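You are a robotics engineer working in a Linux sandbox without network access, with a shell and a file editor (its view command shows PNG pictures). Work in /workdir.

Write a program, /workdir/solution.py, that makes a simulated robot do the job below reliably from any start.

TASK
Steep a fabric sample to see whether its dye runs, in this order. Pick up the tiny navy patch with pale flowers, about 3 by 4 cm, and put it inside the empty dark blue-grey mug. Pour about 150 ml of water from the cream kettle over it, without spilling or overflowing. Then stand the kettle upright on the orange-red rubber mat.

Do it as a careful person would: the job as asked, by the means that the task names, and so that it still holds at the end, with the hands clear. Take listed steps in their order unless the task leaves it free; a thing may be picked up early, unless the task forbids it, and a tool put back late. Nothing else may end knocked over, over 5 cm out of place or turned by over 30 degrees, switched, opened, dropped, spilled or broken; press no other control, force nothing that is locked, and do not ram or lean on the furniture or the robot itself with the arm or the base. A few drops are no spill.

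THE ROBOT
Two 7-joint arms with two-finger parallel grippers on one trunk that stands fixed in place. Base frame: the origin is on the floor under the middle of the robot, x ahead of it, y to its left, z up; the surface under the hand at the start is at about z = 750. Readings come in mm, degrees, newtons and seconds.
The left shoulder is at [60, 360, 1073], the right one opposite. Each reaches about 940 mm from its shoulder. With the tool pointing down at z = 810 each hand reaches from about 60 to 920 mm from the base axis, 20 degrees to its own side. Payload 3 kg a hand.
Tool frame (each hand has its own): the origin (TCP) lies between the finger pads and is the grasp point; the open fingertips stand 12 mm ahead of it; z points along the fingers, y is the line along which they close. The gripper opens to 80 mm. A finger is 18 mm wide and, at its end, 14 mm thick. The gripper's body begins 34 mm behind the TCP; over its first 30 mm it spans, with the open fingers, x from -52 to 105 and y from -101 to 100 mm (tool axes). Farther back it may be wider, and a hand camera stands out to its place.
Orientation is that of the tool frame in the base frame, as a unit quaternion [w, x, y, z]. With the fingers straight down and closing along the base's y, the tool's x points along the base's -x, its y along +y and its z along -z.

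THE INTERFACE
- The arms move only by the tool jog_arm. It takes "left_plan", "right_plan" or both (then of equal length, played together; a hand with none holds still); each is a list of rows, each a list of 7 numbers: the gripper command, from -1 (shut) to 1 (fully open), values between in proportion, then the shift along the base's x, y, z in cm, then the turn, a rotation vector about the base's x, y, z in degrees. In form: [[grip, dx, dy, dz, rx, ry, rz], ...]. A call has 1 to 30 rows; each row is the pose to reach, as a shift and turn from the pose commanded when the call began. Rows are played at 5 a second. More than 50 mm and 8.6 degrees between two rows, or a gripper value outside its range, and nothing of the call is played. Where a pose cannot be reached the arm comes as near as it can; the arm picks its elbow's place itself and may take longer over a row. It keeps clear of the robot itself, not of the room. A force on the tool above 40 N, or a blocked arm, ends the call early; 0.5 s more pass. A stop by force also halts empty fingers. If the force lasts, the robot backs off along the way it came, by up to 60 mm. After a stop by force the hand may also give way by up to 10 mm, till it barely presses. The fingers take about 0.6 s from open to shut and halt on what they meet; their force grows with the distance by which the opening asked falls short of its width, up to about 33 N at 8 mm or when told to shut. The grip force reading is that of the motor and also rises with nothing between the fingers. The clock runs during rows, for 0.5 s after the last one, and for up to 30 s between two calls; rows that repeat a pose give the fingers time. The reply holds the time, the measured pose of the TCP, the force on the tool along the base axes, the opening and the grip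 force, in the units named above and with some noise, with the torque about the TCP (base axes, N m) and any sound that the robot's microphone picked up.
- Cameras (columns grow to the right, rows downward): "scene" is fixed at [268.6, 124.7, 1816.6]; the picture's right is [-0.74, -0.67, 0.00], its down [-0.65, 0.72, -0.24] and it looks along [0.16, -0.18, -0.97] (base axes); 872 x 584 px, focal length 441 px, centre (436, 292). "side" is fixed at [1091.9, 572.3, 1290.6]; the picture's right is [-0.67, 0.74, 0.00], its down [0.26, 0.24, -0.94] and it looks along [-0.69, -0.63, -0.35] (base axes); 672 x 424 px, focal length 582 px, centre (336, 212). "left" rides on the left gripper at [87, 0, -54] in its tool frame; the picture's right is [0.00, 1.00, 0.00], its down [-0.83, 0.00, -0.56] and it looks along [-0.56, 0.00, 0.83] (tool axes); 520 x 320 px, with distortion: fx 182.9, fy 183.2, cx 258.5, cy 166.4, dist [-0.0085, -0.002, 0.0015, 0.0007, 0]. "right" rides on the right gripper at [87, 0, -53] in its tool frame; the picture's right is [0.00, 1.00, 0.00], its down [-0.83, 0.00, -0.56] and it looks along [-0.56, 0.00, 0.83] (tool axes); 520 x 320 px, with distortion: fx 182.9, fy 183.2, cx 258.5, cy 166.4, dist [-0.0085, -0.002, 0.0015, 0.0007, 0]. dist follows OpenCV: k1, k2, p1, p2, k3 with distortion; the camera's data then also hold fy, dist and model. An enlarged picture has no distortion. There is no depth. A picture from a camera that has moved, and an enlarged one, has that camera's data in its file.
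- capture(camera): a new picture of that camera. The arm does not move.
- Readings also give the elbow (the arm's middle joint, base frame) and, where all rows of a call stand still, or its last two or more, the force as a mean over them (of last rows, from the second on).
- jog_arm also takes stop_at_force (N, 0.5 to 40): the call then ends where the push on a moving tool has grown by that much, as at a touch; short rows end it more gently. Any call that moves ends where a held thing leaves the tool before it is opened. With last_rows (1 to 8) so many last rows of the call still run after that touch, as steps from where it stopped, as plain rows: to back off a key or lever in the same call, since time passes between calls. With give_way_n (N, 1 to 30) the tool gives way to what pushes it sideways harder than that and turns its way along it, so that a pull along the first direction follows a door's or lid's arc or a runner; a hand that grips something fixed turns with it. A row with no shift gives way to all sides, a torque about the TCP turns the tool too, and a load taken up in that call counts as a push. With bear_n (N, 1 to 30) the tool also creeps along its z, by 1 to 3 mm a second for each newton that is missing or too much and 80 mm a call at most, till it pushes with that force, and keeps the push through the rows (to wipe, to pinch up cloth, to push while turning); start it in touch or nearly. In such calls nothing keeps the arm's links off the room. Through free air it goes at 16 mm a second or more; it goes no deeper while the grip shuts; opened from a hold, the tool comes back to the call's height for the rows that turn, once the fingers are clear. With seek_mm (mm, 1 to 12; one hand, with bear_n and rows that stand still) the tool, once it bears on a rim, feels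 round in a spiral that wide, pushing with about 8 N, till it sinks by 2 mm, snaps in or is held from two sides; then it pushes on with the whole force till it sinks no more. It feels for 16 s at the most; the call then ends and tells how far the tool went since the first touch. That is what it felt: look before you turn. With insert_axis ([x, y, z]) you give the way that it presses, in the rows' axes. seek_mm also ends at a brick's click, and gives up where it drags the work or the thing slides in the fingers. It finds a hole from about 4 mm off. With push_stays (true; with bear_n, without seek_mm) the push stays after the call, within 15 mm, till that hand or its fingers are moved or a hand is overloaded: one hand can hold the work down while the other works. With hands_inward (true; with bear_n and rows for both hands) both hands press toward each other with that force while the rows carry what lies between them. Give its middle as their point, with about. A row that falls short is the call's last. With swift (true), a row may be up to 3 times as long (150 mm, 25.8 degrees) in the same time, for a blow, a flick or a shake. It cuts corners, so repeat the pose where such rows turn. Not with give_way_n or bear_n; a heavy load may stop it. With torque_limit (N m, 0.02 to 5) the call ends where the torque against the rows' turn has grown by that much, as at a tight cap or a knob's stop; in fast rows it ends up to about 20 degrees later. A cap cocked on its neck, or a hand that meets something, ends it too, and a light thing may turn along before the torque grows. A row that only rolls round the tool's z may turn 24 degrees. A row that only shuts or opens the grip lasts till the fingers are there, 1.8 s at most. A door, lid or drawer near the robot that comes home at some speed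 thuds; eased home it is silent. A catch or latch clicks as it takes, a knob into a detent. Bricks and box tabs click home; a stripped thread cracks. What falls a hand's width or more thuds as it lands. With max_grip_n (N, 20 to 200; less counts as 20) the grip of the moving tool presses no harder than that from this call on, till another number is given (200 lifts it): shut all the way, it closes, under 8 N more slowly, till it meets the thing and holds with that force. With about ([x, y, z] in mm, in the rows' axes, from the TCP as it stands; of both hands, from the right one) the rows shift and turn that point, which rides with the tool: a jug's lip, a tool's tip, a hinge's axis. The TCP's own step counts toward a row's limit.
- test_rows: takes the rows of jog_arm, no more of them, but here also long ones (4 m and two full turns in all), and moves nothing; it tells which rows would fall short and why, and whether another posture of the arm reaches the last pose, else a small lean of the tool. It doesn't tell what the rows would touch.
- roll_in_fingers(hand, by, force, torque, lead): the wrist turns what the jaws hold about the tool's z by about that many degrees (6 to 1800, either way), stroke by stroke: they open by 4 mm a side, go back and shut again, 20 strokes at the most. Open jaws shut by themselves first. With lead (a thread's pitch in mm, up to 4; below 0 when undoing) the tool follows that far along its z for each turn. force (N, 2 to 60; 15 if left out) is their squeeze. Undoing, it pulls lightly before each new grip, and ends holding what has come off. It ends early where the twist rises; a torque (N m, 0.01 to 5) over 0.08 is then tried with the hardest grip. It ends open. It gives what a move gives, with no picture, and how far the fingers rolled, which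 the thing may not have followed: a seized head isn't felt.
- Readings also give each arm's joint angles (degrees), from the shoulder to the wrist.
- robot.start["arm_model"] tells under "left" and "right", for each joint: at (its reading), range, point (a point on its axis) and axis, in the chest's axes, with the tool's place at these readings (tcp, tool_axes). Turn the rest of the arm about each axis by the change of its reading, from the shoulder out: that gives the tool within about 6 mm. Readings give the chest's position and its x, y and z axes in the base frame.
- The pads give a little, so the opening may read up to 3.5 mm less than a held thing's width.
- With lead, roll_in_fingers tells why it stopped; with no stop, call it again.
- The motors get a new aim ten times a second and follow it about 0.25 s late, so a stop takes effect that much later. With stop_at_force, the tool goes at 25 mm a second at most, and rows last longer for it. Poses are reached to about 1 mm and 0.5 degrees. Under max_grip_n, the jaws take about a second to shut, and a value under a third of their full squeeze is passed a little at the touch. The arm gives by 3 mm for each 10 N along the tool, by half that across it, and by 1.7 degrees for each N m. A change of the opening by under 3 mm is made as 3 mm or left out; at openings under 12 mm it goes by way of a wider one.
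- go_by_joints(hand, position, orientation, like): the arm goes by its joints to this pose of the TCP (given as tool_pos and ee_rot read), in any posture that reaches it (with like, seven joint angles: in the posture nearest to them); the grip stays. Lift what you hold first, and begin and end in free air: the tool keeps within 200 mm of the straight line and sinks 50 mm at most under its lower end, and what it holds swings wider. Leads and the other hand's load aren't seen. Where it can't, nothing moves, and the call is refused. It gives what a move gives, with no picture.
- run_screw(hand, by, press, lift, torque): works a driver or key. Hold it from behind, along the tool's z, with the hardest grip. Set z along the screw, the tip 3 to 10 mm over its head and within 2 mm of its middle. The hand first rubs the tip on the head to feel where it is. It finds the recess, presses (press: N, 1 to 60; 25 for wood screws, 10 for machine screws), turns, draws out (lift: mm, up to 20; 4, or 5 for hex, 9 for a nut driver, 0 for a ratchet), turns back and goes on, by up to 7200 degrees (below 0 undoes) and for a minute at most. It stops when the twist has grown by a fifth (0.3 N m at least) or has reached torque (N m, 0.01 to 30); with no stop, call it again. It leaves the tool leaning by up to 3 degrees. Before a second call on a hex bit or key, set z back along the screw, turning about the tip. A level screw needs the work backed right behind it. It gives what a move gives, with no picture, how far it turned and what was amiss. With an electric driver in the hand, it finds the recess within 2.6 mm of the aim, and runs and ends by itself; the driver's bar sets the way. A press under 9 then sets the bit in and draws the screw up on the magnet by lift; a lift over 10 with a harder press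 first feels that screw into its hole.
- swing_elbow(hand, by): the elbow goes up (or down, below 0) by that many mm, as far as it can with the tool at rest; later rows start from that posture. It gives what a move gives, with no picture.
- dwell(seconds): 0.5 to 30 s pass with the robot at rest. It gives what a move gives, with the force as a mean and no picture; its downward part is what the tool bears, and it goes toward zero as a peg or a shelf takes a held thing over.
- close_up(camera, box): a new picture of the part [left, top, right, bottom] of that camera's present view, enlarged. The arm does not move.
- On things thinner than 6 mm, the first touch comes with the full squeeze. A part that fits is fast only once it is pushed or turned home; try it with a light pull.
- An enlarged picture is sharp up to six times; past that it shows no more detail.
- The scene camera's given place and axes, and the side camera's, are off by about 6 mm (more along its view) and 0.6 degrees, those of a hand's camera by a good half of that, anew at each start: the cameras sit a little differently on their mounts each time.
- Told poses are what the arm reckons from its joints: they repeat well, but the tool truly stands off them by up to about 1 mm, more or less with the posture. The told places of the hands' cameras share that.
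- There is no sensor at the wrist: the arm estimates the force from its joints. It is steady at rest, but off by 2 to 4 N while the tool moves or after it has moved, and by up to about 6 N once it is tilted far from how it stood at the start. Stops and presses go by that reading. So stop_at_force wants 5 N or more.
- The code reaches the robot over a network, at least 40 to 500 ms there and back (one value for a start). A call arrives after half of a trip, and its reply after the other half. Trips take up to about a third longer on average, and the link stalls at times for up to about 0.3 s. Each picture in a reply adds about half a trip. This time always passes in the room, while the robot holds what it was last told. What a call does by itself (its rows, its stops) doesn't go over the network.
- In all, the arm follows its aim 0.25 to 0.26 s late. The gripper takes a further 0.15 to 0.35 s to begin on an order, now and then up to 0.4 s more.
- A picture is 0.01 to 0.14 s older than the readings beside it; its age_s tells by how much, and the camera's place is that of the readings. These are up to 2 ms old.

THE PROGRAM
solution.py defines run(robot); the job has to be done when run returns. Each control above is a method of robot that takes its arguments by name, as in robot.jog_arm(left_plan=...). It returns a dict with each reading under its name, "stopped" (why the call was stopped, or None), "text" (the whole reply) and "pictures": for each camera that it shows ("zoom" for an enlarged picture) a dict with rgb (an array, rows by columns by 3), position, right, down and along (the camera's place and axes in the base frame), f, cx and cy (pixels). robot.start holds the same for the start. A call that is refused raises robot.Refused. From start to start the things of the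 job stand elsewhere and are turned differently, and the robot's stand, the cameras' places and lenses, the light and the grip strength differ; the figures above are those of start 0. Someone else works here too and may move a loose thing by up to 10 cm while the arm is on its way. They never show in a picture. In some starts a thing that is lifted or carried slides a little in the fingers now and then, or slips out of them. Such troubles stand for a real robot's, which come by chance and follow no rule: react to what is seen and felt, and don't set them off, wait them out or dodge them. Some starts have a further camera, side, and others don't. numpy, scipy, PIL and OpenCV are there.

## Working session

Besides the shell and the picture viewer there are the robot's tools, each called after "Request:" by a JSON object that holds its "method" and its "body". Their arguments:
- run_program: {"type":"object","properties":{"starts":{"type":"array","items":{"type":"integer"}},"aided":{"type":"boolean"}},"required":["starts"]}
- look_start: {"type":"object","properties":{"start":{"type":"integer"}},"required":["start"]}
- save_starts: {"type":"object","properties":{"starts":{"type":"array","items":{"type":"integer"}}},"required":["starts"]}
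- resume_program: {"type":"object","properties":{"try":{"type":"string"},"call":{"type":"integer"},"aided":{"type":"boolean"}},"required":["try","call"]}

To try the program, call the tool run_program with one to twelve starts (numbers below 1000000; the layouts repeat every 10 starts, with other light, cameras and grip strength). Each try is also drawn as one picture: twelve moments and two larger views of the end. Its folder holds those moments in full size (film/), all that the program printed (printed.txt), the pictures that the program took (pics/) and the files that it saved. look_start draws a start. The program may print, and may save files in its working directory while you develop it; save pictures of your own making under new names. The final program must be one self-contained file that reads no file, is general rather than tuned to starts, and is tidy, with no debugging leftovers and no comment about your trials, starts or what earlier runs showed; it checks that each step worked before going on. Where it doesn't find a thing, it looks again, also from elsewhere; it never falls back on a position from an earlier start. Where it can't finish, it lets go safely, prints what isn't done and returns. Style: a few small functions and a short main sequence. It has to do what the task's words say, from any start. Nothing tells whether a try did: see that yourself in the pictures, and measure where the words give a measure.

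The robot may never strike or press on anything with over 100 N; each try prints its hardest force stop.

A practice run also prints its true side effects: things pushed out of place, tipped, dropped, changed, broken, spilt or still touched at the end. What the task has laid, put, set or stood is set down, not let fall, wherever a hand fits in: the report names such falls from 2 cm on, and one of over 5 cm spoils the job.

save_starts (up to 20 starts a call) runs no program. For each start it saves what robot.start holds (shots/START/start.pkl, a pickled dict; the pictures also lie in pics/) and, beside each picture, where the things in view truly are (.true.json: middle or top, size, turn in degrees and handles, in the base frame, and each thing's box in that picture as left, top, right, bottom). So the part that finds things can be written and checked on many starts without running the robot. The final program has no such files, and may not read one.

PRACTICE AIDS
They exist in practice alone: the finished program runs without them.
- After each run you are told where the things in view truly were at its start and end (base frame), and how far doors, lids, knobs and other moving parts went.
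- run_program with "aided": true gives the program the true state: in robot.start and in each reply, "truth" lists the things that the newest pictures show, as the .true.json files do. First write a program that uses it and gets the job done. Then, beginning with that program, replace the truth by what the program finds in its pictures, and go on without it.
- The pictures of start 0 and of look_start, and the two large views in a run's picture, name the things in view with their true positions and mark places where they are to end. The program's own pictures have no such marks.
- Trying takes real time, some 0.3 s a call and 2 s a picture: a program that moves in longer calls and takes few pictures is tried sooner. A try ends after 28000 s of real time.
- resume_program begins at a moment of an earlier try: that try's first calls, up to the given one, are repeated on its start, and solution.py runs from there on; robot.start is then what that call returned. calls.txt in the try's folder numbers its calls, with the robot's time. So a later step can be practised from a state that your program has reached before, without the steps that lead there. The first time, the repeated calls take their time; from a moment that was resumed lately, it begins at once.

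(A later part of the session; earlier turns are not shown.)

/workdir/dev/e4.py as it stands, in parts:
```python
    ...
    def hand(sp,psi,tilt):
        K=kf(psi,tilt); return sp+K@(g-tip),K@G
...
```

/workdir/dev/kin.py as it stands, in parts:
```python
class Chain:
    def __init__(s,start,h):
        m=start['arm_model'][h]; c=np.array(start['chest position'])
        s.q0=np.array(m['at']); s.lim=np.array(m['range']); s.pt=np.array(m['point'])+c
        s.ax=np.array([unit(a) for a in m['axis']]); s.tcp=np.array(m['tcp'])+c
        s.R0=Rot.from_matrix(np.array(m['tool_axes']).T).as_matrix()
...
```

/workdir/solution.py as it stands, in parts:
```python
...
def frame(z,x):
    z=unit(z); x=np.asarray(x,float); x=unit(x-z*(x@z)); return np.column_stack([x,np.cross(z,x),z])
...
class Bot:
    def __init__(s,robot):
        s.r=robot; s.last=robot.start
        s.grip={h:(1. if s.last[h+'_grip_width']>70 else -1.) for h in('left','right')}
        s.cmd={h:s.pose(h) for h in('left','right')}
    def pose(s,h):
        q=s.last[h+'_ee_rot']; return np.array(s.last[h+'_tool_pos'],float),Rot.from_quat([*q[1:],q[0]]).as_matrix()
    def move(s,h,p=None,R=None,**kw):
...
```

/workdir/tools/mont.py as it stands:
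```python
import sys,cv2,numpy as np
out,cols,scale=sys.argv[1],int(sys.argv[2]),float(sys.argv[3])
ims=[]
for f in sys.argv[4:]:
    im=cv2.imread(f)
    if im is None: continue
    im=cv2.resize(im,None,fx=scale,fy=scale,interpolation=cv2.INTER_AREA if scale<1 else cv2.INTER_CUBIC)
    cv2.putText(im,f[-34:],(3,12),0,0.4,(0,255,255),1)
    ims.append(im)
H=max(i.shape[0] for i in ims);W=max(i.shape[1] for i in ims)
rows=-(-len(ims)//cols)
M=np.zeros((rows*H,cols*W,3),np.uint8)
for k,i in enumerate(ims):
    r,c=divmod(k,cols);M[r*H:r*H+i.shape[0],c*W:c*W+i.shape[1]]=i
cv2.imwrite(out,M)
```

Request:
{"method": "run_program", "body": {"starts": [0], "aided": true}}

```text
start 0: the program ran to its end; ended at 31 s after 17 calls; force stops 0; side effects: none; picture: runs/007_start0/film.png
truly, at the start (base frame, mm): navy floral patch middle [520.0, -230.0, 753.0], its own corners [[530.0, -249.0, 752.0], [510.0, -248.0, 751.0], [507.0, -233.0, 754.0], [527.0, -248.0, 753.0]], 63% lying open; grey mug middle [787.0, -143.0, 801.0], turned -80.0 degrees; kettle middle [390.0, 260.0, 848.0], turned 120.0 degrees; iron rest top [370.0, -60.0, 756.0], turned -90.0 degrees; kettle lid middle [404.0, 236.0, 949.0], turned to -0.0 degrees (shut 0.0, open 82.0); kettle switch middle [461.0, 330.0, 772.0], turned to -0.0 degrees (shut 0.0, open 14.0); glue brush middle [764.0, 142.0, 828.0], turned -148.0 degrees; black pen middle [756.0, 134.0, 821.0], turned -146.0 degrees; thick grey marker middle [772.0, 149.0, 818.0], turned -146.0 degrees; white fabric pen middle [783.0, 164.0, 818.0], turned -146.0 degrees; black pen middle [767.0, 115.0, 814.0], turned -146.0 degrees; pen cup middle [783.0, 136.0, 820.0], turned -160.0 degrees; grey marker middle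 [788.0, 141.0, 819.0], turned -146.0 degrees; glue brush middle [794.0, 119.0, 828.0], turned -146.0 degrees; white fineliner middle [794.0, 159.0, 813.0], turned -147.0 degrees; grey brush pen middle [789.0, 110.0, 816.0], turned -146.0 degrees
truly, at the end (base frame, mm): navy floral patch middle [520.0, -230.0, 753.0], its own corners [[530.0, -249.0, 752.0], [510.0, -248.0, 751.0], [507.0, -233.0, 754.0], [527.0, -248.0, 753.0]], 63% lying open; grey mug middle [787.0, -143.0, 801.0], turned -80.0 degrees; kettle middle [438.0, 232.0, 848.0], turned 1.0 degrees; iron rest top [370.0, -60.0, 756.0], turned -90.0 degrees; kettle lid middle [410.0, 232.0, 949.0], turned to -0.0 degrees (shut 0.0, open 82.0); kettle switch middle [464.0, 136.0, 772.0], turned to 0.0 degrees (shut 0.0, open 14.0); glue brush middle [764.0, 142.0, 828.0], turned -148.0 degrees; black pen middle [756.0, 134.0, 821.0], turned -146.0 degrees; thick grey marker middle [772.0, 149.0, 818.0], turned -146.0 degrees; white fabric pen middle [783.0, 164.0, 818.0], turned -146.0 degrees; black pen middle [767.0, 115.0, 814.0], turned -146.0 degrees; pen cup middle [783.0, 136.0, 820.0], turned -160.0 degrees; cut pattern sheet middle [731.0, 300.0, 750.0], its own corners [[765.0, 428.0, 750.0], [576.0, 330.0, 751.0], [662.0, 166.0, 754.0], [901.0, 290.0, 750.0]], 100% lying open; grey marker middle [788.0, 141.0, 819.0], turned -146.0 degrees; white fineliner middle [794.0, 159.0, 813.0], turned -147.0 degrees; glue brush middle [794.0, 119.0, 828.0], turned -146.0 degrees
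truly, parts that move: kettle lid turns from 0 (shut) to 82 (open) degrees: -0 at the start, -0 to -0 on the way, -0 at the end; kettle switch turns from 0 (shut) to 14 (open) degrees: -0 at the start, -0 to -0 on the way, 0 at the end
2.9 l [379.9, 560.4, 1199.6] F [0.4, -1.9, -0.5] T [0.15, -0.04, -0.02] w 80.1 0.1 q [-5, -36, -21, 131, -12, 83, -20]
5.6 r [479.6, 0.6, 1150.2] F [0.8, -0.7, 1.1] T [0.26, 0.1, 0.02] w 80.1 0.0 q [18, -2, 22, 108, 0, 73, 40]
TEST {'stopped': None, 'text': 'every row is in reach', 'every row is in reach': '', 'pictures': {}}
TEST {'stopped': None, 'text': 'right hand would fall short: row 7, 8 (row 7: joint 7 at its end (1 is at the shoulder); short by 10.0 mm and 65.0 degrees; another posture of the arm reaches the last pose)', 'right hand would fall short': 'row 7, 8 (row 7: joint 7 at its end (1 is at the shoulder); short by 10.0 mm and 65.0 degrees; another posture of the arm reaches the last pose)', 'pictures': {}}
TEST {'stopped': None, 'text': 'every row is in reach', 'every row is in reach': '', 'pictures': {}}
9.1 r [499.6, -250.0, 1150.5] F [-0.8, -0.4, 0.9] T [0.17, -0.08, -0.03] w 80.1 0.0 q [8, -19, 5, 127, 2, 72, 12]
11.8 l [361.7, 308.1, 1053.9] F [0.5, -1.7, 0.5] T [0.11, 0.31, -0.04] w 60.0 0.1 q [21, -45, -10, 161, -8, 64, -43]
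13.9 l [361.5, 307.9, 933.8] F [0.9, -0.7, 1.5] T [0.23, 0.17, -0.09] w 60.0 0.1 q [20, -31, -13, 171, -10, 39, -43]
16.4 l [361.6, 308.1, 933.9] F [1.2, 0.3, 1.0] T [0.17, 0.15, -0.07] w 23.8 33.1 q [20, -31, -13, 171, -10, 39, -43]
19.9 l [445.8, 309.1, 934.1] F [-1.5, 4.4, 0.2] T [-0.07, 0.06, -0.37] w 23.8 33.0 q [34, -15, -28, 156, -12, 38, -104]
   TRUTH {'name': 'kettle', 'centre': [419.0, 261.0, 848.0], 'size': [219.0, 156.0, 196.0], 'yaw': 60.0, 'tilt': 0, 'foot_top_z': [750.0, 946.0], 'handles': [[465.0, 342.0, 863.0]]}
24.1 l [487.7, 236.0, 939.4] F [-0.4, -1.1, -8.4] T [0.13, 0.29, 0.1] w 23.8 33.3 q [46, -6, -31, 147, -5, 38, -160]
   TRUTH {'name': 'kettle', 'centre': [435.0, 234.0, 851.0], 'size': [219.0, 156.0, 196.0], 'yaw': 1.0, 'tilt': 2, 'foot_top_z': [749.0, 954.0], 'handles': [[528.0, 235.0, 870.0]]}
25.8 l [489.6, 234.9, 937.8] F [3.2, -3.6, -1.9] T [0.16, 0.18, 0.06] w 23.8 32.9 q [46, -6, -31, 146, -4, 38, -160]
28.7 l [489.3, 234.6, 938.0] F [0.5, -0.9, 0.3] T [0.19, -0.15, -0.25] w 59.8 0.2 q [46, -6, -30, 146, -5, 38, -160]
30.3 l [488.5, 235.7, 1034.4] F [1.4, -1.0, -0.7] T [0.19, 0.16, -0.24] w 59.8 0.1 q [44, -17, -28, 141, -10, 54, -156]
   TRUTH {'name': 'kettle', 'centre': [438.0, 232.0, 848.0], 'size': [219.0, 156.0, 196.0], 'yaw': 1.0, 'tilt': 0, 'foot_top_z': [750.0, 946.0], 'handles': [[532.0, 234.0, 863.0]]}
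```

```bash
cd /workdir; cut -c1-900 runs/007_start0/printed.txt | head -7
```

```text
2.9 l [379.9, 560.4, 1199.6] F [0.4, -1.9, -0.5] T [0.15, -0.04, -0.02] w 80.1 0.1 q [-5, -36, -21, 131, -12, 83, -20]
5.6 r [479.6, 0.6, 1150.2] F [0.8, -0.7, 1.1] T [0.26, 0.1, 0.02] w 80.1 0.0 q [18, -2, 22, 108, 0, 73, 40]
TEST {'stopped': None, 'text': 'every row is in reach', 'every row is in reach': '', 'pictures': {}}
TEST {'stopped': None, 'text': 'right hand would fall short: row 7, 8 (row 7: joint 7 at its end (1 is at the shoulder); short by 10.0 mm and 65.0 degrees; another posture of the arm reaches the last pose)', 'right hand would fall short': 'row 7, 8 (row 7: joint 7 at its end (1 is at the shoulder); short by 10.0 mm and 65.0 degrees; another posture of the arm reaches the last pose)', 'pictures': {}}
TEST {'stopped': None, 'text': 'every row is in reach', 'every row is in reach': '', 'pictures': {}}
9.1 r [499.6, -250.0, 1150.5] F [-0.8, -0.4, 0.9] T [0.17, -0.08, -0.03] w 80.1 0.0 q [8, -19, 5, 127, 2, 72, 12]
11.8 l [361.7, 308.1, 1053.9] F [0.5, -1.7, 0.5] T [0.11, 0.31, -0.04] w 60.0 0.1 q [21, -45, -10, 161, -8, 64, -43]
```

```bash
cd /workdir; cat > dev/p0_head.py <<'E'
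"""Steep a fabric patch: patch into the mug, 150 ml of water over it, kettle onto the mat.

Lengths are in mm and angles in degrees; poses are 4x4 matrices in the base frame.
The right arm does the work. The left one lends its camera and may turn the kettle.
"""
import cv2
import numpy as np
from scipy.optimize import minimize
from scipy.spatial.transform import Rotation

TABLE = 750.0
MAT_TOP, MAT_SIZE = TABLE + 6, (240, 120)
RIM, RIM_OUTER, RIM_INNER = TABLE + 102, 40.0, 35.6  # the mug, a cone inside
MUG_DEPTH, MUG_FLOOR = 96.0, 24.6
WANTED_ML = 150.0


class Unfinished(Exception):
    """A step that could not be done."""


# ---------------------------------------------------------------- geometry

def shift(x, y, z):
    pose = np.eye(4)
    pose[:3, 3] = x, y, z
    return pose


def turn(axis, angle):
    pose = np.eye(4)
    pose[:3, :3] = Rotation.from_euler(axis, angle, degrees=True).as_matrix()
    return pose


def carry(pose, points):
    return np.asarray(points, float) @ pose[:3, :3].T + pose[:3, 3]


def bearing(vector):
    return np.degrees(np.arctan2(vector[1], vector[0]))


def wrap(angle, low=-180, span=360):
    return (angle - low) % span + low


def gap(a, b):
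    """The shift and the rotation vector that lead from pose a to pose b."""
    return b[:3, 3] - a[:3, 3], Rotation.from_matrix(b[:3, :3] @ a[:3, :3].T).as_rotvec(degrees=True)


def blend(a, b, share):
    move, spin = gap(a, b)
    pose = shift(*(a[:3, 3] + share * move))
    pose[:3, :3] = Rotation.from_rotvec(share * spin, degrees=True).as_matrix() @ a[:3, :3]
    return pose


def circle(radius, z=0.0, start=0, end=360, count=24):
    angles = np.radians(np.linspace(start, end, count, endpoint=False))
    return np.column_stack([radius * np.cos(angles), radius * np.sin(angles), np.full(count, z)])


def downward(point, yaw, lean=0.0, roll=0.0):
    """Fingers down, the camera on the side that yaw names, the fingers leaning toward that side."""
    return shift(*point) @ turn("z", yaw) @ turn("x", roll) @ turn("y", -lean) @ turn("x", 180)


# The kettle's frame stands in the middle of its foot, with x toward the handle.
SPOUT = np.array([-82.0, 0, 196])
HOOK = downward((100, 0, 148), 180, 90)  # the hand, level, its fingertips shut behind the handle
CAMERA = np.array([87.0, 0, -53.5])  # in the tool frame; it looks 34 degrees toward the fingers
CAMERA_PITCH = 34.3

E
cat > dev/p1_arm.py <<'E'

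# ---------------------------------------------------------------- the arms

class Arm:
    """One arm, with the pose it was last told and the unwound yaw of its hand."""

    def __init__(self, robot, side):
        self.robot, self.side, self.reply = robot, side, robot.start
        self.shoulder = np.array(robot.start["arm_model"][side]["point"][0]) + robot.start["chest position"]
        self.goal, self.opening = self.pose(), 80.0
        self.yaw = wrap(bearing(self.goal[:, 0]), 0)

    def read(self, name):
        return self.reply[f"{self.side}_{name}"]

    def pose(self):
        pose = shift(*self.read("tool_pos"))
        pose[:3, :3] = Rotation.from_quat(np.roll(self.read("ee_rot"), -1)).as_matrix()
        return pose

    def plan(self, poses):
        gaps = [gap(self.goal, pose) for pose in poses]
        return {f"{self.side}_plan": [[self.opening / 40 - 1, *map(float, [*move / 10, *spin])] for move, spin in gaps]}

    def reaches(self, *poses):
        return "short" not in self.robot.test_rows(**self.plan(poses))["text"]

    def follow(self, *poses, step=40, twist=7, **options):
        """Moves through the poses, by step and twist a row at most; tells whether it arrived."""
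        rows = []
        for a, b in zip((self.goal, *poses), poses):
            move, spin = map(np.linalg.norm, gap(a, b))
            count = int(np.ceil(max(move / step, spin / twist, 1) - 1e-6))
            rows += [blend(a, b, (k + 1) / count) for k in range(count)]
        for first in range(0, len(rows), 24):
            part = rows[first:first + 24]
            self.reply = self.robot.jog_arm(**self.plan(part), **options)
            move, spin = map(np.linalg.norm, gap(part[-1], self.pose()))
            if self.reply["stopped"] or move > 8 or spin > 4:
                self.goal = self.pose()
                return False
            self.goal = part[-1]
        return True

    def go(self, *poses, **options):
        if not self.follow(*poses, **options):
            raise Unfinished(f"the {self.side} arm did not get where it was sent")

    def grip(self, opening):
        self.opening = float(opening)
        self.follow(*[self.goal] * 5)
        return self.read("grip_width")

    def route(self, pose, yaw):
        """Poses from here to pose, on which the hand winds round to yaw."""
        ends = turn("z", -self.yaw) @ self.goal, turn("z", -yaw) @ pose
        poses = []
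        for share in np.linspace(0, 1, 2 + int(abs(yaw - self.yaw) // 45))[1:]:
            poses.append(turn("z", self.yaw + share * (yaw - self.yaw)) @ blend(*ends, share))
            poses[-1][:3, 3] = blend(self.goal, pose, share)[:3, 3]
        return poses

    def travel(self, pose, yaw):
        self.go(*self.route(pose, yaw))
        self.yaw = yaw

    def rise(self, z):
        self.follow(shift(0, 0, max(0, z - self.goal[2, 3])) @ self.goal, step=25)

    def swing(self, pose, posture):
        """Goes by the joints, to the posture nearest the given one."""
        quaternion = np.roll(Rotation.from_matrix(pose[:3, :3]).as_quat(), 1)
        self.reply = self.robot.go_by_joints(hand=self.side, position=pose[:3, 3].tolist(),
                                             orientation=quaternion.tolist(), like=posture)
        self.goal = pose
        if self.reply["stopped"]:
            self.goal = self.pose()
            raise Unfinished(f"the {self.side} arm was stopped on its way")

    def park(self):
        """Goes high up to its own side, fingers down."""
        self.rise(TABLE + 330)
        place = (380, 560, TABLE + 450) if self.side == "left" else (500, -300, TABLE + 420)
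        self.swing(downward(place, 180), [0, -20, 0, 125, 0, 75, 0])
        self.yaw = 180

    def look_down(self, spot, height):
        """Puts the camera over a spot, with the hand on the shoulder's side of it."""
        yaw = bearing(np.subtract(spot[:2], self.shoulder[:2])) + (360 if self.side == "right" else 0)
        pose = downward((spot[0], spot[1], TABLE + height), yaw, 28) @ shift(*-CAMERA)
        if not self.reaches(*self.route(pose, yaw)):
            return False
        self.travel(pose, yaw)
        return True

    def picture(self, centre=None, radius=0.0):
        """A picture from the hand's camera, enlarged about centre if that is given."""
        if centre is None:
            return self.robot.capture(camera=self.side)["pictures"][self.side]
        camera = dict(self.robot.start["pictures"][self.side])
        view = self.pose() @ shift(*CAMERA) @ turn("y", -CAMERA_PITCH)
        camera.update(position=view[:3, 3], right=view[:3, 1], down=-view[:3, 0], along=view[:3, 2])
        half = max(27, radius * camera["f"] / ((centre - view[:3, 3]) @ view[:3, 2]))
        size = np.array(camera["rgb"].shape[1::-1])
        half = np.minimum(half * size / size[1], size / 2)
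        middle = np.clip(project(camera, centre), half, size - half)
        box = np.concatenate([middle - half, middle + half]).astype(int).tolist()
        return self.robot.close_up(camera=self.side, box=box)["pictures"]["zoom"]

E
cat > dev/p2_stub.py <<'E'

def project(picture, points):
    offset = np.asarray(points, float) - picture["position"]
    depth = np.maximum(offset @ picture["along"], 1)
    x, y = offset @ picture["right"] / depth, offset @ picture["down"] / depth
    k1, k2, p1, p2, k3 = picture.get("dist", (0,) * 5)
    r = np.minimum(x * x + y * y, 4)
    radial = 1 + r * (k1 + r * (k2 + r * k3))
    x, y = x * radial + 2 * p1 * x * y + p2 * (r + 2 * x * x), y * radial + p1 * (r + 2 * y * y) + 2 * p2 * x * y
    return np.stack([picture["cx"] + picture["f"] * x, picture["cy"] + picture.get("fy", picture["f"]) * y], -1)

def T(pic,name):
    for t in pic['truth']:
        if t['name']==name: return t
def find_patch(pic):
    t=T(pic,'navy floral patch')
    if not t: return None
    c=np.array(t['corners'])[:,:2]; (x,y),(w,h),a=cv2.minAreaRect(c.astype(np.float32))
    return np.array(t['centre']), a if w>h else a+90
def find_mug(pic):
    m=T(pic,'grey mug')
    if not m: return None
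    a=np.radians(m['yaw']); mug=np.array(m['centre'])-17*np.array([np.cos(a),np.sin(a),0]); mug[2]=RIM
    return mug
def find_kettle(pic):
    k=T(pic,'kettle')
    if not k: return None
    return shift(*k['centre'])@turn('z',k['yaw'])@turn('y',-k['tilt'])@shift(-28,0,-98)
def find_mat(pic):
    m=T(pic,'iron rest') or T(pic,'silicone iron rest')
    if not m: return None
    return np.array([*(m.get('top') or m['centre'])[:2],MAT_TOP])
E
cat > dev/p3_data.py <<'E'

def present(right,left,kettle):
    yaw=bearing(kettle[:,0]); foot=kettle[:3,3]
    for arm,low in((right,100),(left,-100)):
        for flip,lean in((0,0),(180,22)):
            for roll in (0,20,-20):
                d=wrap(-80-yaw)
                for delta in (d,d-360*np.sign(d)):
                    if abs(delta)>220: continue
                    y0=wrap(yaw+flip,low)
                    if not low<y0+delta<low+360: continue
                    pinch=downward((84,0,184),flip,lean,roll)
                    arc=[shift(*foot)@turn('z',yaw+a)@pinch for a in np.linspace(0,delta,2+int(abs(delta)//15))]
                    hover=shift(0,0,110)@arc[0]
                    if arm.reaches(*arm.route(hover,y0),*arc,shift(0,0,110)@arc[-1]):
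                        print('present',arm.side,flip,roll,round(delta))
                        if arm is left: right.park()
                        arm.travel(hover,y0); arm.picture()
                        arm.go(shift(0,0,40)@arc[0]); arm.go(arc[0],step=10,stop_at_force=10)
                        w=arm.grip(0)
                        arm.go(*[shift(0,0,2)@a for a in arc],twist=5); arm.yaw+=delta
                        arm.grip(80); arm.rise(TABLE+330)
                        if arm is left: left.park()
                        return
    raise Unfinished('no way to turn')

def pouring(mug,heading,tilt):
    height=np.interp(tilt,[0,15,30,45,55,62],[235,215,120,68,42,30])
    slack=np.interp(tilt,[35,70],[0,7])
    k=shift(*mug)@turn('z',heading)@shift(20,0,height)@turn('y',-tilt)@shift(*-SPOUT)
    return k@HOOK@turn('y',-slack)

def run(robot):
    right,left=Arm(robot,'right'),Arm(robot,'left')
    left.park()
    right.look_down((480,-170),450); p=right.picture(); patch,a=find_patch(p)
    right.picture(np.array([480,-170,TABLE]),150)
    right.look_down((740,-100),450); p=right.picture(); mug=find_mug(p)
    right.look_down(mug,330); mug=find_mug(right.picture(mug,65))
    right.look_down(patch,230); patch,a=find_patch(right.picture(patch,70))
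    yaw=wrap(a,200,180)
    right.opening=40.
    right.travel(downward(patch+[0,0,45],yaw),yaw); patch,a=find_patch(right.picture(patch,50))
    right.go(downward([*patch[:2],TABLE+25],yaw))
    right.follow(downward([*patch[:2],TABLE+5],yaw),step=4,stop_at_force=5)
    right.grip(0); right.rise(RIM+70); right.picture(right.goal[:3,3],35)
    right.travel(downward(mug+[0,0,60],290),290); mug=find_mug(right.picture())
    right.go(downward(mug+[0,0,20],290)); right.go(downward(mug+[0,0,-24],290),step=10)
    right.grip(12); right.go(downward(mug+[0,0,-16],290)); right.grip(20); right.go(downward(mug+[0,0,-8],290)); right.grip(30)
    right.rise(RIM+90); right.opening=80.
    right.look_down(mug,330); mug=find_mug(right.picture(mug,65))
    right.look_down((370,-40),450); mat=find_mat(right.picture())
    right.look_down((390,280),520); kettle=find_kettle(right.picture())
    right.look_down(kettle[:3,3],480); kettle=find_kettle(right.picture(kettle[:3,3]+[0,0,190],135))
    if not -105<=bearing(kettle[:,0])<=-60:
        present(right,left,kettle)
        right.look_down(kettle[:3,3],480); kettle=find_kettle(right.picture(kettle[:3,3]+[0,0,190],135))
    right.travel(downward((450,-50,1150),230),230)
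    right.swing(kettle@shift(100,0,90)@HOOK,[-18,57,63,126,113,39,-6])
    right.go(kettle@shift(60,0,0)@HOOK); kettle=find_kettle(right.picture())
    right.go(kettle@shift(60,0,0)@HOOK)
    right.follow(kettle@HOOK,step=15,stop_at_force=10)
    right.grip(0); right.picture()
    right.go(shift(0,0,30)@right.goal,step=5); right.picture()
    right.go(shift(0,0,130)@right.goal,step=20)
    H=-105
    right.go(shift(0,0,10)@pouring(mug,H,0),step=20,twist=4)
    w=120
    left.swing(shift(*mug)@turn('z',w+180)@turn('y',-28)@shift(0,0,300)@downward((0,0,0),0,CAMERA_PITCH)@shift(*-CAMERA),[10,30,20,120,110,60,0])
    mug=find_mug(left.picture(mug,70)); right.picture()
    right.go(*[pouring(mug,H,t) for t in (15,30,45,55)],step=15,twist=2.5)
    left.picture(mug,55); right.picture()
    for t in (62,66,69,71,73,74.5,76,77,78):
        right.go(pouring(mug,H,t),twist=1)
        left.picture(mug,55)
        if t in (69,76): right.picture()
    right.go(*[pouring(mug,H,t) for t in (62,55,45,30,15,0)],step=15,twist=3)
    left.picture(mug,55)
    left.park()
    k=shift(*mat)@turn('z',-60)
    right.go(shift(0,0,140)@k@HOOK,step=25,twist=4); right.picture()
    right.go(shift(0,0,15)@k@HOOK,step=20); right.picture()
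    right.follow(shift(0,0,-3)@k@HOOK,step=3)
    right.grip(80); right.go(k@shift(70,0,0)@HOOK,step=20); right.picture()
    right.park()
    right.look_down(mug,330); right.picture(mug,65)
    right.look_down(mug+[-60,0,0],330); right.picture(mug,65)
E
cat > dev/p9_log.py <<'E'

import json as _json, traceback as _tb
class _Log:
    def __init__(s,r):
        s.r=r; s.start=r.start; s.Refused=r.Refused; s.n=0; s.f=open('log.txt','w'); s.T=[]
    def __getattr__(s,name):
        fn=getattr(s.r,name)
        def call(**kw):
            s.n+=1
            try: L=fn(**kw)
            except Exception as e:
                print(s.n,name,'REFUSED',e,file=s.f,flush=True); raise
            who=_tb.extract_stack()[-5:-1]; who='>'.join(w.name for w in who if w.name not in('follow','go','picture','<module>','run','_run'))
            if name=='test_rows': print(s.n,'test',who,L['text'][:150],file=s.f,flush=True)
            elif L.get('pictures'):
                for c,p in L['pictures'].items():
                    p['truth']=L.get('truth',[])
                    s.T.append(dict(call=s.n,cam=kw['camera'],who=who,clock=L.get('clock'),truth=[t for t in p['truth'] if t['name'] in('kettle','grey mug','navy floral patch','iron rest','silicone iron rest')],hand=s.hand.get(kw['camera']) if hasattr(s,'__dict__') and 'hand' in s.__dict__ else None))
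                    _json.dump(s.T,open('pics.json','w'))
                    print(s.n,'pic',len(s.T)-1,kw['camera'],who,file=s.f,flush=True)
            else:
                h=kw.get('hand') or ('left' if 'left_plan' in kw else 'right')
                s.__dict__.setdefault('hand',{})[h]=[L[h+'_tool_pos'],L[h+'_ee_rot']]
                extra=[l[:140] for l in L['text'].split('\n') if not l.startswith(('left_','right_','clock','chest','left joints','right joints'))]
                print(s.n,L['clock'],who,h[0],[round(v) for v in L[h+'_tool_pos']],'F',[round(v) for v in L[h+'_wrist_force']],'w',L[h+'_grip_width'],'q',[round(v) for v in L[h+'_joint angles']],*extra,file=s.f,flush=True)
            return L
        return call
_run=run
def run(robot): _run(_Log(robot))
E
cat dev/p0_head.py dev/p1_arm.py dev/p2_stub.py dev/p3_data.py dev/p9_log.py > solution.py; python3 -c "
import solution as s, numpy as np
print(s.HOOK.round(2)); print(s.downward((0,0,0),0,28).round(2)); print((s.HOOK@s.turn('y',-7)).round(2)); print((s.turn('y',-7)@s.HOOK).round(2))"
```

```text
[[ -0.   0.  -1. 100.]
 [  0.   1.   0.   0.]
 [  1.   0.  -0. 148.]
 [  0.   0.   0.   1.]]
[[ 0.88 -0.    0.47  0.  ]
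 [ 0.   -1.   -0.    0.  ]
 [ 0.47  0.   -0.88  0.  ]
 [ 0.    0.    0.    1.  ]]
[[-1.20e-01  0.00e+00 -9.90e-01  1.00e+02]
 [ 0.00e+00  1.00e+00  0.00e+00  0.00e+00]
 [ 9.90e-01  0.00e+00 -1.20e-01  1.48e+02]
 [ 0.00e+00  0.00e+00  0.00e+00  1.00e+00]]
[[-1.2000e-01  0.0000e+00 -9.9000e-01  8.1220e+01]
 [ 0.0000e+00  1.0000e+00  0.0000e+00  0.0000e+00]
 [ 9.9000e-01  0.0000e+00 -1.2000e-01  1.5908e+02]
 [ 0.0000e+00  0.0000e+00  0.0000e+00  1.0000e+00]]
```

```bash
cd /workdir && cat solution.py
```

```text
"""Steep a fabric patch: patch into the mug, 150 ml of water over it, kettle onto the mat.

Lengths are in mm and angles in degrees; poses are 4x4 matrices in the base frame.
The right arm does the work. The left one lends its camera and may turn the kettle.
"""
import cv2
import numpy as np
from scipy.optimize import minimize
from scipy.spatial.transform import Rotation

TABLE = 750.0
MAT_TOP, MAT_SIZE = TABLE + 6, (240, 120)
RIM, RIM_OUTER, RIM_INNER = TABLE + 102, 40.0, 35.6  # the mug, a cone inside
MUG_DEPTH, MUG_FLOOR = 96.0, 24.6
WANTED_ML = 150.0


class Unfinished(Exception):
    """A step that could not be done."""


# ---------------------------------------------------------------- geometry

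def shift(x, y, z):
    pose = np.eye(4)
    pose[:3, 3] = x, y, z
    return pose


def turn(axis, angle):
    pose = np.eye(4)
    pose[:3, :3] = Rotation.from_euler(axis, angle, degrees=True).as_matrix()
    return pose


def carry(pose, points):
    return np.asarray(points, float) @ pose[:3, :3].T + pose[:3, 3]


def bearing(vector):
    return np.degrees(np.arctan2(vector[1], vector[0]))


def wrap(angle, low=-180, span=360):
    return (angle - low) % span + low


def gap(a, b):
    """The shift and the rotation vector that lead from pose a to pose b."""
    return b[:3, 3] - a[:3, 3], Rotation.from_matrix(b[:3, :3] @ a[:3, :3].T).as_rotvec(degrees=True)


def blend(a, b, share):
    move, spin = gap(a, b)
    pose = shift(*(a[:3, 3] + share * move))
    pose[:3, :3] = Rotation.from_rotvec(share * spin, degrees=True).as_matrix() @ a[:3, :3]
    return pose


def circle(radius, z=0.0, start=0, end=360, count=24):
    angles = np.radians(np.linspace(start, end, count, endpoint=False))
    return np.column_stack([radius * np.cos(angles), radius * np.sin(angles), np.full(count, z)])


def downward(point, yaw, lean=0.0, roll=0.0):
    """Fingers down, the camera on the side that yaw names, the fingers leaning toward that side."""
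    return shift(*point) @ turn("z", yaw) @ turn("x", roll) @ turn("y", -lean) @ turn("x", 180)


# The kettle's frame stands in the middle of its foot, with x toward the handle.
SPOUT = np.array([-82.0, 0, 196])
HOOK = downward((100, 0, 148), 180, 90)  # the hand, level, its fingertips shut behind the handle
CAMERA = np.array([87.0, 0, -53.5])  # in the tool frame; it looks 34 degrees toward the fingers
CAMERA_PITCH = 34.3


# ---------------------------------------------------------------- the arms

class Arm:
    """One arm, with the pose it was last told and the unwound yaw of its hand."""

    def __init__(self, robot, side):
        self.robot, self.side, self.reply = robot, side, robot.start
        self.shoulder = np.array(robot.start["arm_model"][side]["point"][0]) + robot.start["chest position"]
        self.goal, self.opening = self.pose(), 80.0
        self.yaw = wrap(bearing(self.goal[:, 0]), 0)

    def read(self, name):
        return self.reply[f"{self.side}_{name}"]

    def pose(self):
        pose = shift(*self.read("tool_pos"))
        pose[:3, :3] = Rotation.from_quat(np.roll(self.read("ee_rot"), -1)).as_matrix()
        return pose

    def plan(self, poses):
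        gaps = [gap(self.goal, pose) for pose in poses]
        return {f"{self.side}_plan": [[self.opening / 40 - 1, *map(float, [*move / 10, *spin])] for move, spin in gaps]}

    def reaches(self, *poses):
        return "short" not in self.robot.test_rows(**self.plan(poses))["text"]

    def follow(self, *poses, step=40, twist=7, **options):
        """Moves through the poses, by step and twist a row at most; tells whether it arrived."""
        rows = []
        for a, b in zip((self.goal, *poses), poses):
            move, spin = map(np.linalg.norm, gap(a, b))
            count = int(np.ceil(max(move / step, spin / twist, 1) - 1e-6))
            rows += [blend(a, b, (k + 1) / count) for k in range(count)]
        for first in range(0, len(rows), 24):
            part = rows[first:first + 24]
            self.reply = self.robot.jog_arm(**self.plan(part), **options)
            move, spin = map(np.linalg.norm, gap(part[-1], self.pose()))
            if self.reply["stopped"] or move > 8 or spin > 4:
                self.goal = self.pose()
                return False
            self.goal = part[-1]
        return True

    def go(self, *poses, **options):
        if not self.follow(*poses, **options):
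            raise Unfinished(f"the {self.side} arm did not get where it was sent")

    def grip(self, opening):
        self.opening = float(opening)
        self.follow(*[self.goal] * 5)
        return self.read("grip_width")

    def route(self, pose, yaw):
        """Poses from here to pose, on which the hand winds round to yaw."""
        ends = turn("z", -self.yaw) @ self.goal, turn("z", -yaw) @ pose
        poses = []
        for share in np.linspace(0, 1, 2 + int(abs(yaw - self.yaw) // 45))[1:]:
            poses.append(turn("z", self.yaw + share * (yaw - self.yaw)) @ blend(*ends, share))
            poses[-1][:3, 3] = blend(self.goal, pose, share)[:3, 3]
        return poses

    def travel(self, pose, yaw):
        self.go(*self.route(pose, yaw))
        self.yaw = yaw

    def rise(self, z):
        self.follow(shift(0, 0, max(0, z - self.goal[2, 3])) @ self.goal, step=25)

    def swing(self, pose, posture):
        """Goes by the joints, to the posture nearest the given one."""
        quaternion = np.roll(Rotation.from_matrix(pose[:3, :3]).as_quat(), 1)
        self.reply = self.robot.go_by_joints(hand=self.side, position=pose[:3, 3].tolist(),
                                             orientation=quaternion.tolist(), like=posture)
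        self.goal = pose
        if self.reply["stopped"]:
            self.goal = self.pose()
            raise Unfinished(f"the {self.side} arm was stopped on its way")

    def park(self):
        """Goes high up to its own side, fingers down."""
        self.rise(TABLE + 330)
        place = (380, 560, TABLE + 450) if self.side == "left" else (500, -300, TABLE + 420)
        self.swing(downward(place, 180), [0, -20, 0, 125, 0, 75, 0])
        self.yaw = 180

    def look_down(self, spot, height):
        """Puts the camera over a spot, with the hand on the shoulder's side of it."""
        yaw = bearing(np.subtract(spot[:2], self.shoulder[:2])) + (360 if self.side == "right" else 0)
        pose = downward((spot[0], spot[1], TABLE + height), yaw, 28) @ shift(*-CAMERA)
        if not self.reaches(*self.route(pose, yaw)):
            return False
        self.travel(pose, yaw)
        return True

    def picture(self, centre=None, radius=0.0):
        """A picture from the hand's camera, enlarged about centre if that is given."""
        if centre is None:
            return self.robot.capture(camera=self.side)["pictures"][self.side]
        camera = dict(self.robot.start["pictures"][self.side])
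        view = self.pose() @ shift(*CAMERA) @ turn("y", -CAMERA_PITCH)
        camera.update(position=view[:3, 3], right=view[:3, 1], down=-view[:3, 0], along=view[:3, 2])
        half = max(27, radius * camera["f"] / ((centre - view[:3, 3]) @ view[:3, 2]))
        size = np.array(camera["rgb"].shape[1::-1])
        half = np.minimum(half * size / size[1], size / 2)
        middle = np.clip(project(camera, centre), half, size - half)
        box = np.concatenate([middle - half, middle + half]).astype(int).tolist()
        return self.robot.close_up(camera=self.side, box=box)["pictures"]["zoom"]


def project(picture, points):
    offset = np.asarray(points, float) - picture["position"]
    depth = np.maximum(offset @ picture["along"], 1)
    x, y = offset @ picture["right"] / depth, offset @ picture["down"] / depth
    k1, k2, p1, p2, k3 = picture.get("dist", (0,) * 5)
    r = np.minimum(x * x + y * y, 4)
    radial = 1 + r * (k1 + r * (k2 + r * k3))
    x, y = x * radial + 2 * p1 * x * y + p2 * (r + 2 * x * x), y * radial + p1 * (r + 2 * y * y) + 2 * p2 * x * y
    return np.stack([picture["cx"] + picture["f"] * x, picture["cy"] + picture.get("fy", picture["f"]) * y], -1)

def T(pic,name):
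    for t in pic['truth']:
        if t['name']==name: return t
def find_patch(pic):
    t=T(pic,'navy floral patch')
    if not t: return None
    c=np.array(t['corners'])[:,:2]; (x,y),(w,h),a=cv2.minAreaRect(c.astype(np.float32))
    return np.array(t['centre']), a if w>h else a+90
def find_mug(pic):
    m=T(pic,'grey mug')
    if not m: return None
    a=np.radians(m['yaw']); mug=np.array(m['centre'])-17*np.array([np.cos(a),np.sin(a),0]); mug[2]=RIM
    return mug
def find_kettle(pic):
    k=T(pic,'kettle')
    if not k: return None
    return shift(*k['centre'])@turn('z',k['yaw'])@turn('y',-k['tilt'])@shift(-28,0,-98)
def find_mat(pic):
    m=T(pic,'iron rest') or T(pic,'silicone iron rest')
    if not m: return None
    return np.array([*(m.get('top') or m['centre'])[:2],MAT_TOP])

def present(right,left,kettle):
    yaw=bearing(kettle[:,0]); foot=kettle[:3,3]
    for arm,low in((right,100),(left,-100)):
        for flip,lean in((0,0),(180,22)):
            for roll in (0,20,-20):
                d=wrap(-80-yaw)
                for delta in (d,d-360*np.sign(d)):
                    if abs(delta)>220: continue
                    y0=wrap(yaw+flip,low)
                    if not low<y0+delta<low+360: continue
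                    pinch=downward((84,0,184),flip,lean,roll)
                    arc=[shift(*foot)@turn('z',yaw+a)@pinch for a in np.linspace(0,delta,2+int(abs(delta)//15))]
                    hover=shift(0,0,110)@arc[0]
                    if arm.reaches(*arm.route(hover,y0),*arc,shift(0,0,110)@arc[-1]):
                        print('present',arm.side,flip,roll,round(delta))
                        if arm is left: right.park()
                        arm.travel(hover,y0); arm.picture()
                        arm.go(shift(0,0,40)@arc[0]); arm.go(arc[0],step=10,stop_at_force=10)
                        w=arm.grip(0)
                        arm.go(*[shift(0,0,2)@a for a in arc],twist=5); arm.yaw+=delta
                        arm.grip(80); arm.rise(TABLE+330)
                        if arm is left: left.park()
                        return
    raise Unfinished('no way to turn')

def pouring(mug,heading,tilt):
    height=np.interp(tilt,[0,15,30,45,55,62],[235,215,120,68,42,30])
    slack=np.interp(tilt,[35,70],[0,7])
    k=shift(*mug)@turn('z',heading)@shift(20,0,height)@turn('y',-tilt)@shift(*-SPOUT)
    return k@HOOK@turn('y',-slack)

def run(robot):
    right,left=Arm(robot,'right'),Arm(robot,'left')
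    left.park()
    right.look_down((480,-170),450); p=right.picture(); patch,a=find_patch(p)
    right.picture(np.array([480,-170,TABLE]),150)
    right.look_down((740,-100),450); p=right.picture(); mug=find_mug(p)
    right.look_down(mug,330); mug=find_mug(right.picture(mug,65))
    right.look_down(patch,230); patch,a=find_patch(right.picture(patch,70))
    yaw=wrap(a,200,180)
    right.opening=40.
    right.travel(downward(patch+[0,0,45],yaw),yaw); patch,a=find_patch(right.picture(patch,50))
    right.go(downward([*patch[:2],TABLE+25],yaw))
    right.follow(downward([*patch[:2],TABLE+5],yaw),step=4,stop_at_force=5)
    right.grip(0); right.rise(RIM+70); right.picture(right.goal[:3,3],35)
    right.travel(downward(mug+[0,0,60],290),290); mug=find_mug(right.picture())
    right.go(downward(mug+[0,0,20],290)); right.go(downward(mug+[0,0,-24],290),step=10)
    right.grip(12); right.go(downward(mug+[0,0,-16],290)); right.grip(20); right.go(downward(mug+[0,0,-8],290)); right.grip(30)
    right.rise(RIM+90); right.opening=80.
    right.look_down(mug,330); mug=find_mug(right.picture(mug,65))
    right.look_down((370,-40),450); mat=find_mat(right.picture())
    right.look_down((390,280),520); kettle=find_kettle(right.picture())
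    right.look_down(kettle[:3,3],480); kettle=find_kettle(right.picture(kettle[:3,3]+[0,0,190],135))
    if not -105<=bearing(kettle[:,0])<=-60:
        present(right,left,kettle)
        right.look_down(kettle[:3,3],480); kettle=find_kettle(right.picture(kettle[:3,3]+[0,0,190],135))
    right.travel(downward((450,-50,1150),230),230)
    right.swing(kettle@shift(100,0,90)@HOOK,[-18,57,63,126,113,39,-6])
    right.go(kettle@shift(60,0,0)@HOOK); kettle=find_kettle(right.picture())
    right.go(kettle@shift(60,0,0)@HOOK)
    right.follow(kettle@HOOK,step=15,stop_at_force=10)
    right.grip(0); right.picture()
    right.go(shift(0,0,30)@right.goal,step=5); right.picture()
    right.go(shift(0,0,130)@right.goal,step=20)
    H=-105
    right.go(shift(0,0,10)@pouring(mug,H,0),step=20,twist=4)
    w=120
    left.swing(shift(*mug)@turn('z',w+180)@turn('y',-28)@shift(0,0,300)@downward((0,0,0),0,CAMERA_PITCH)@shift(*-CAMERA),[10,30,20,120,110,60,0])
    mug=find_mug(left.picture(mug,70)); right.picture()
    right.go(*[pouring(mug,H,t) for t in (15,30,45,55)],step=15,twist=2.5)
    left.picture(mug,55); right.picture()
    for t in (62,66,69,71,73,74.5,76,77,78):
        right.go(pouring(mug,H,t),twist=1)
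        left.picture(mug,55)
        if t in (69,76): right.picture()
    right.go(*[pouring(mug,H,t) for t in (62,55,45,30,15,0)],step=15,twist=3)
    left.picture(mug,55)
    left.park()
    k=shift(*mat)@turn('z',-60)
    right.go(shift(0,0,140)@k@HOOK,step=25,twist=4); right.picture()
    right.go(shift(0,0,15)@k@HOOK,step=20); right.picture()
    right.follow(shift(0,0,-3)@k@HOOK,step=3)
    right.grip(80); right.go(k@shift(70,0,0)@HOOK,step=20); right.picture()
    right.park()
    right.look_down(mug,330); right.picture(mug,65)
    right.look_down(mug+[-60,0,0],330); right.picture(mug,65)

import json as _json, traceback as _tb
class _Log:
    def __init__(s,r):
        s.r=r; s.start=r.start; s.Refused=r.Refused; s.n=0; s.f=open('log.txt','w'); s.T=[]
    def __getattr__(s,name):
        fn=getattr(s.r,name)
        def call(**kw):
            s.n+=1
            try: L=fn(**kw)
            except Exception as e:
                print(s.n,name,'REFUSED',e,file=s.f,flush=True); raise
            who=_tb.extract_stack()[-5:-1]; who='>'.join(w.name for w in who if w.name not in('follow','go','picture','<module>','run','_run'))
            if name=='test_rows': print(s.n,'test',who,L['text'][:150],file=s.f,flush=True)
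            elif L.get('pictures'):
                for c,p in L['pictures'].items():
                    p['truth']=L.get('truth',[])
                    s.T.append(dict(call=s.n,cam=kw['camera'],who=who,clock=L.get('clock'),truth=[t for t in p['truth'] if t['name'] in('kettle','grey mug','navy floral patch','iron rest','silicone iron rest')],hand=s.hand.get(kw['camera']) if hasattr(s,'__dict__') and 'hand' in s.__dict__ else None))
                    _json.dump(s.T,open('pics.json','w'))
                    print(s.n,'pic',len(s.T)-1,kw['camera'],who,file=s.f,flush=True)
            else:
                h=kw.get('hand') or ('left' if 'left_plan' in kw else 'right')
                s.__dict__.setdefault('hand',{})[h]=[L[h+'_tool_pos'],L[h+'_ee_rot']]
                extra=[l[:140] for l in L['text'].split('\n') if not l.startswith(('left_','right_','clock','chest','left joints','right joints'))]
                print(s.n,L['clock'],who,h[0],[round(v) for v in L[h+'_tool_pos']],'F',[round(v) for v in L[h+'_wrist_force']],'w',L[h+'_grip_width'],'q',[round(v) for v in L[h+'_joint angles']],*extra,file=s.f,flush=True)
            return L
        return call
_run=run
def run(robot): _run(_Log(robot))
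```

```bash
cd /workdir && ls . dev tools view runs runs/006 && cat tools/u.py tools/mont.py
```

```text
.:
dev
pics
runs
shots
solution.py
start0
tools
view

dev:
base.py
e1.py
e2.py
e3.py
e4.py
e5.py
kin.py
p0_head.py
p1_arm.py
p2_stub.py
p3_data.py
p9_log.py

runs:
002_start0
003_start0
004_start7
005_start1
006_start1
007_start0

tools:
mont.py
summ.py
u.py

view:
a.png
b.pngls: cannot access 'runs/006': No such file or directory
```

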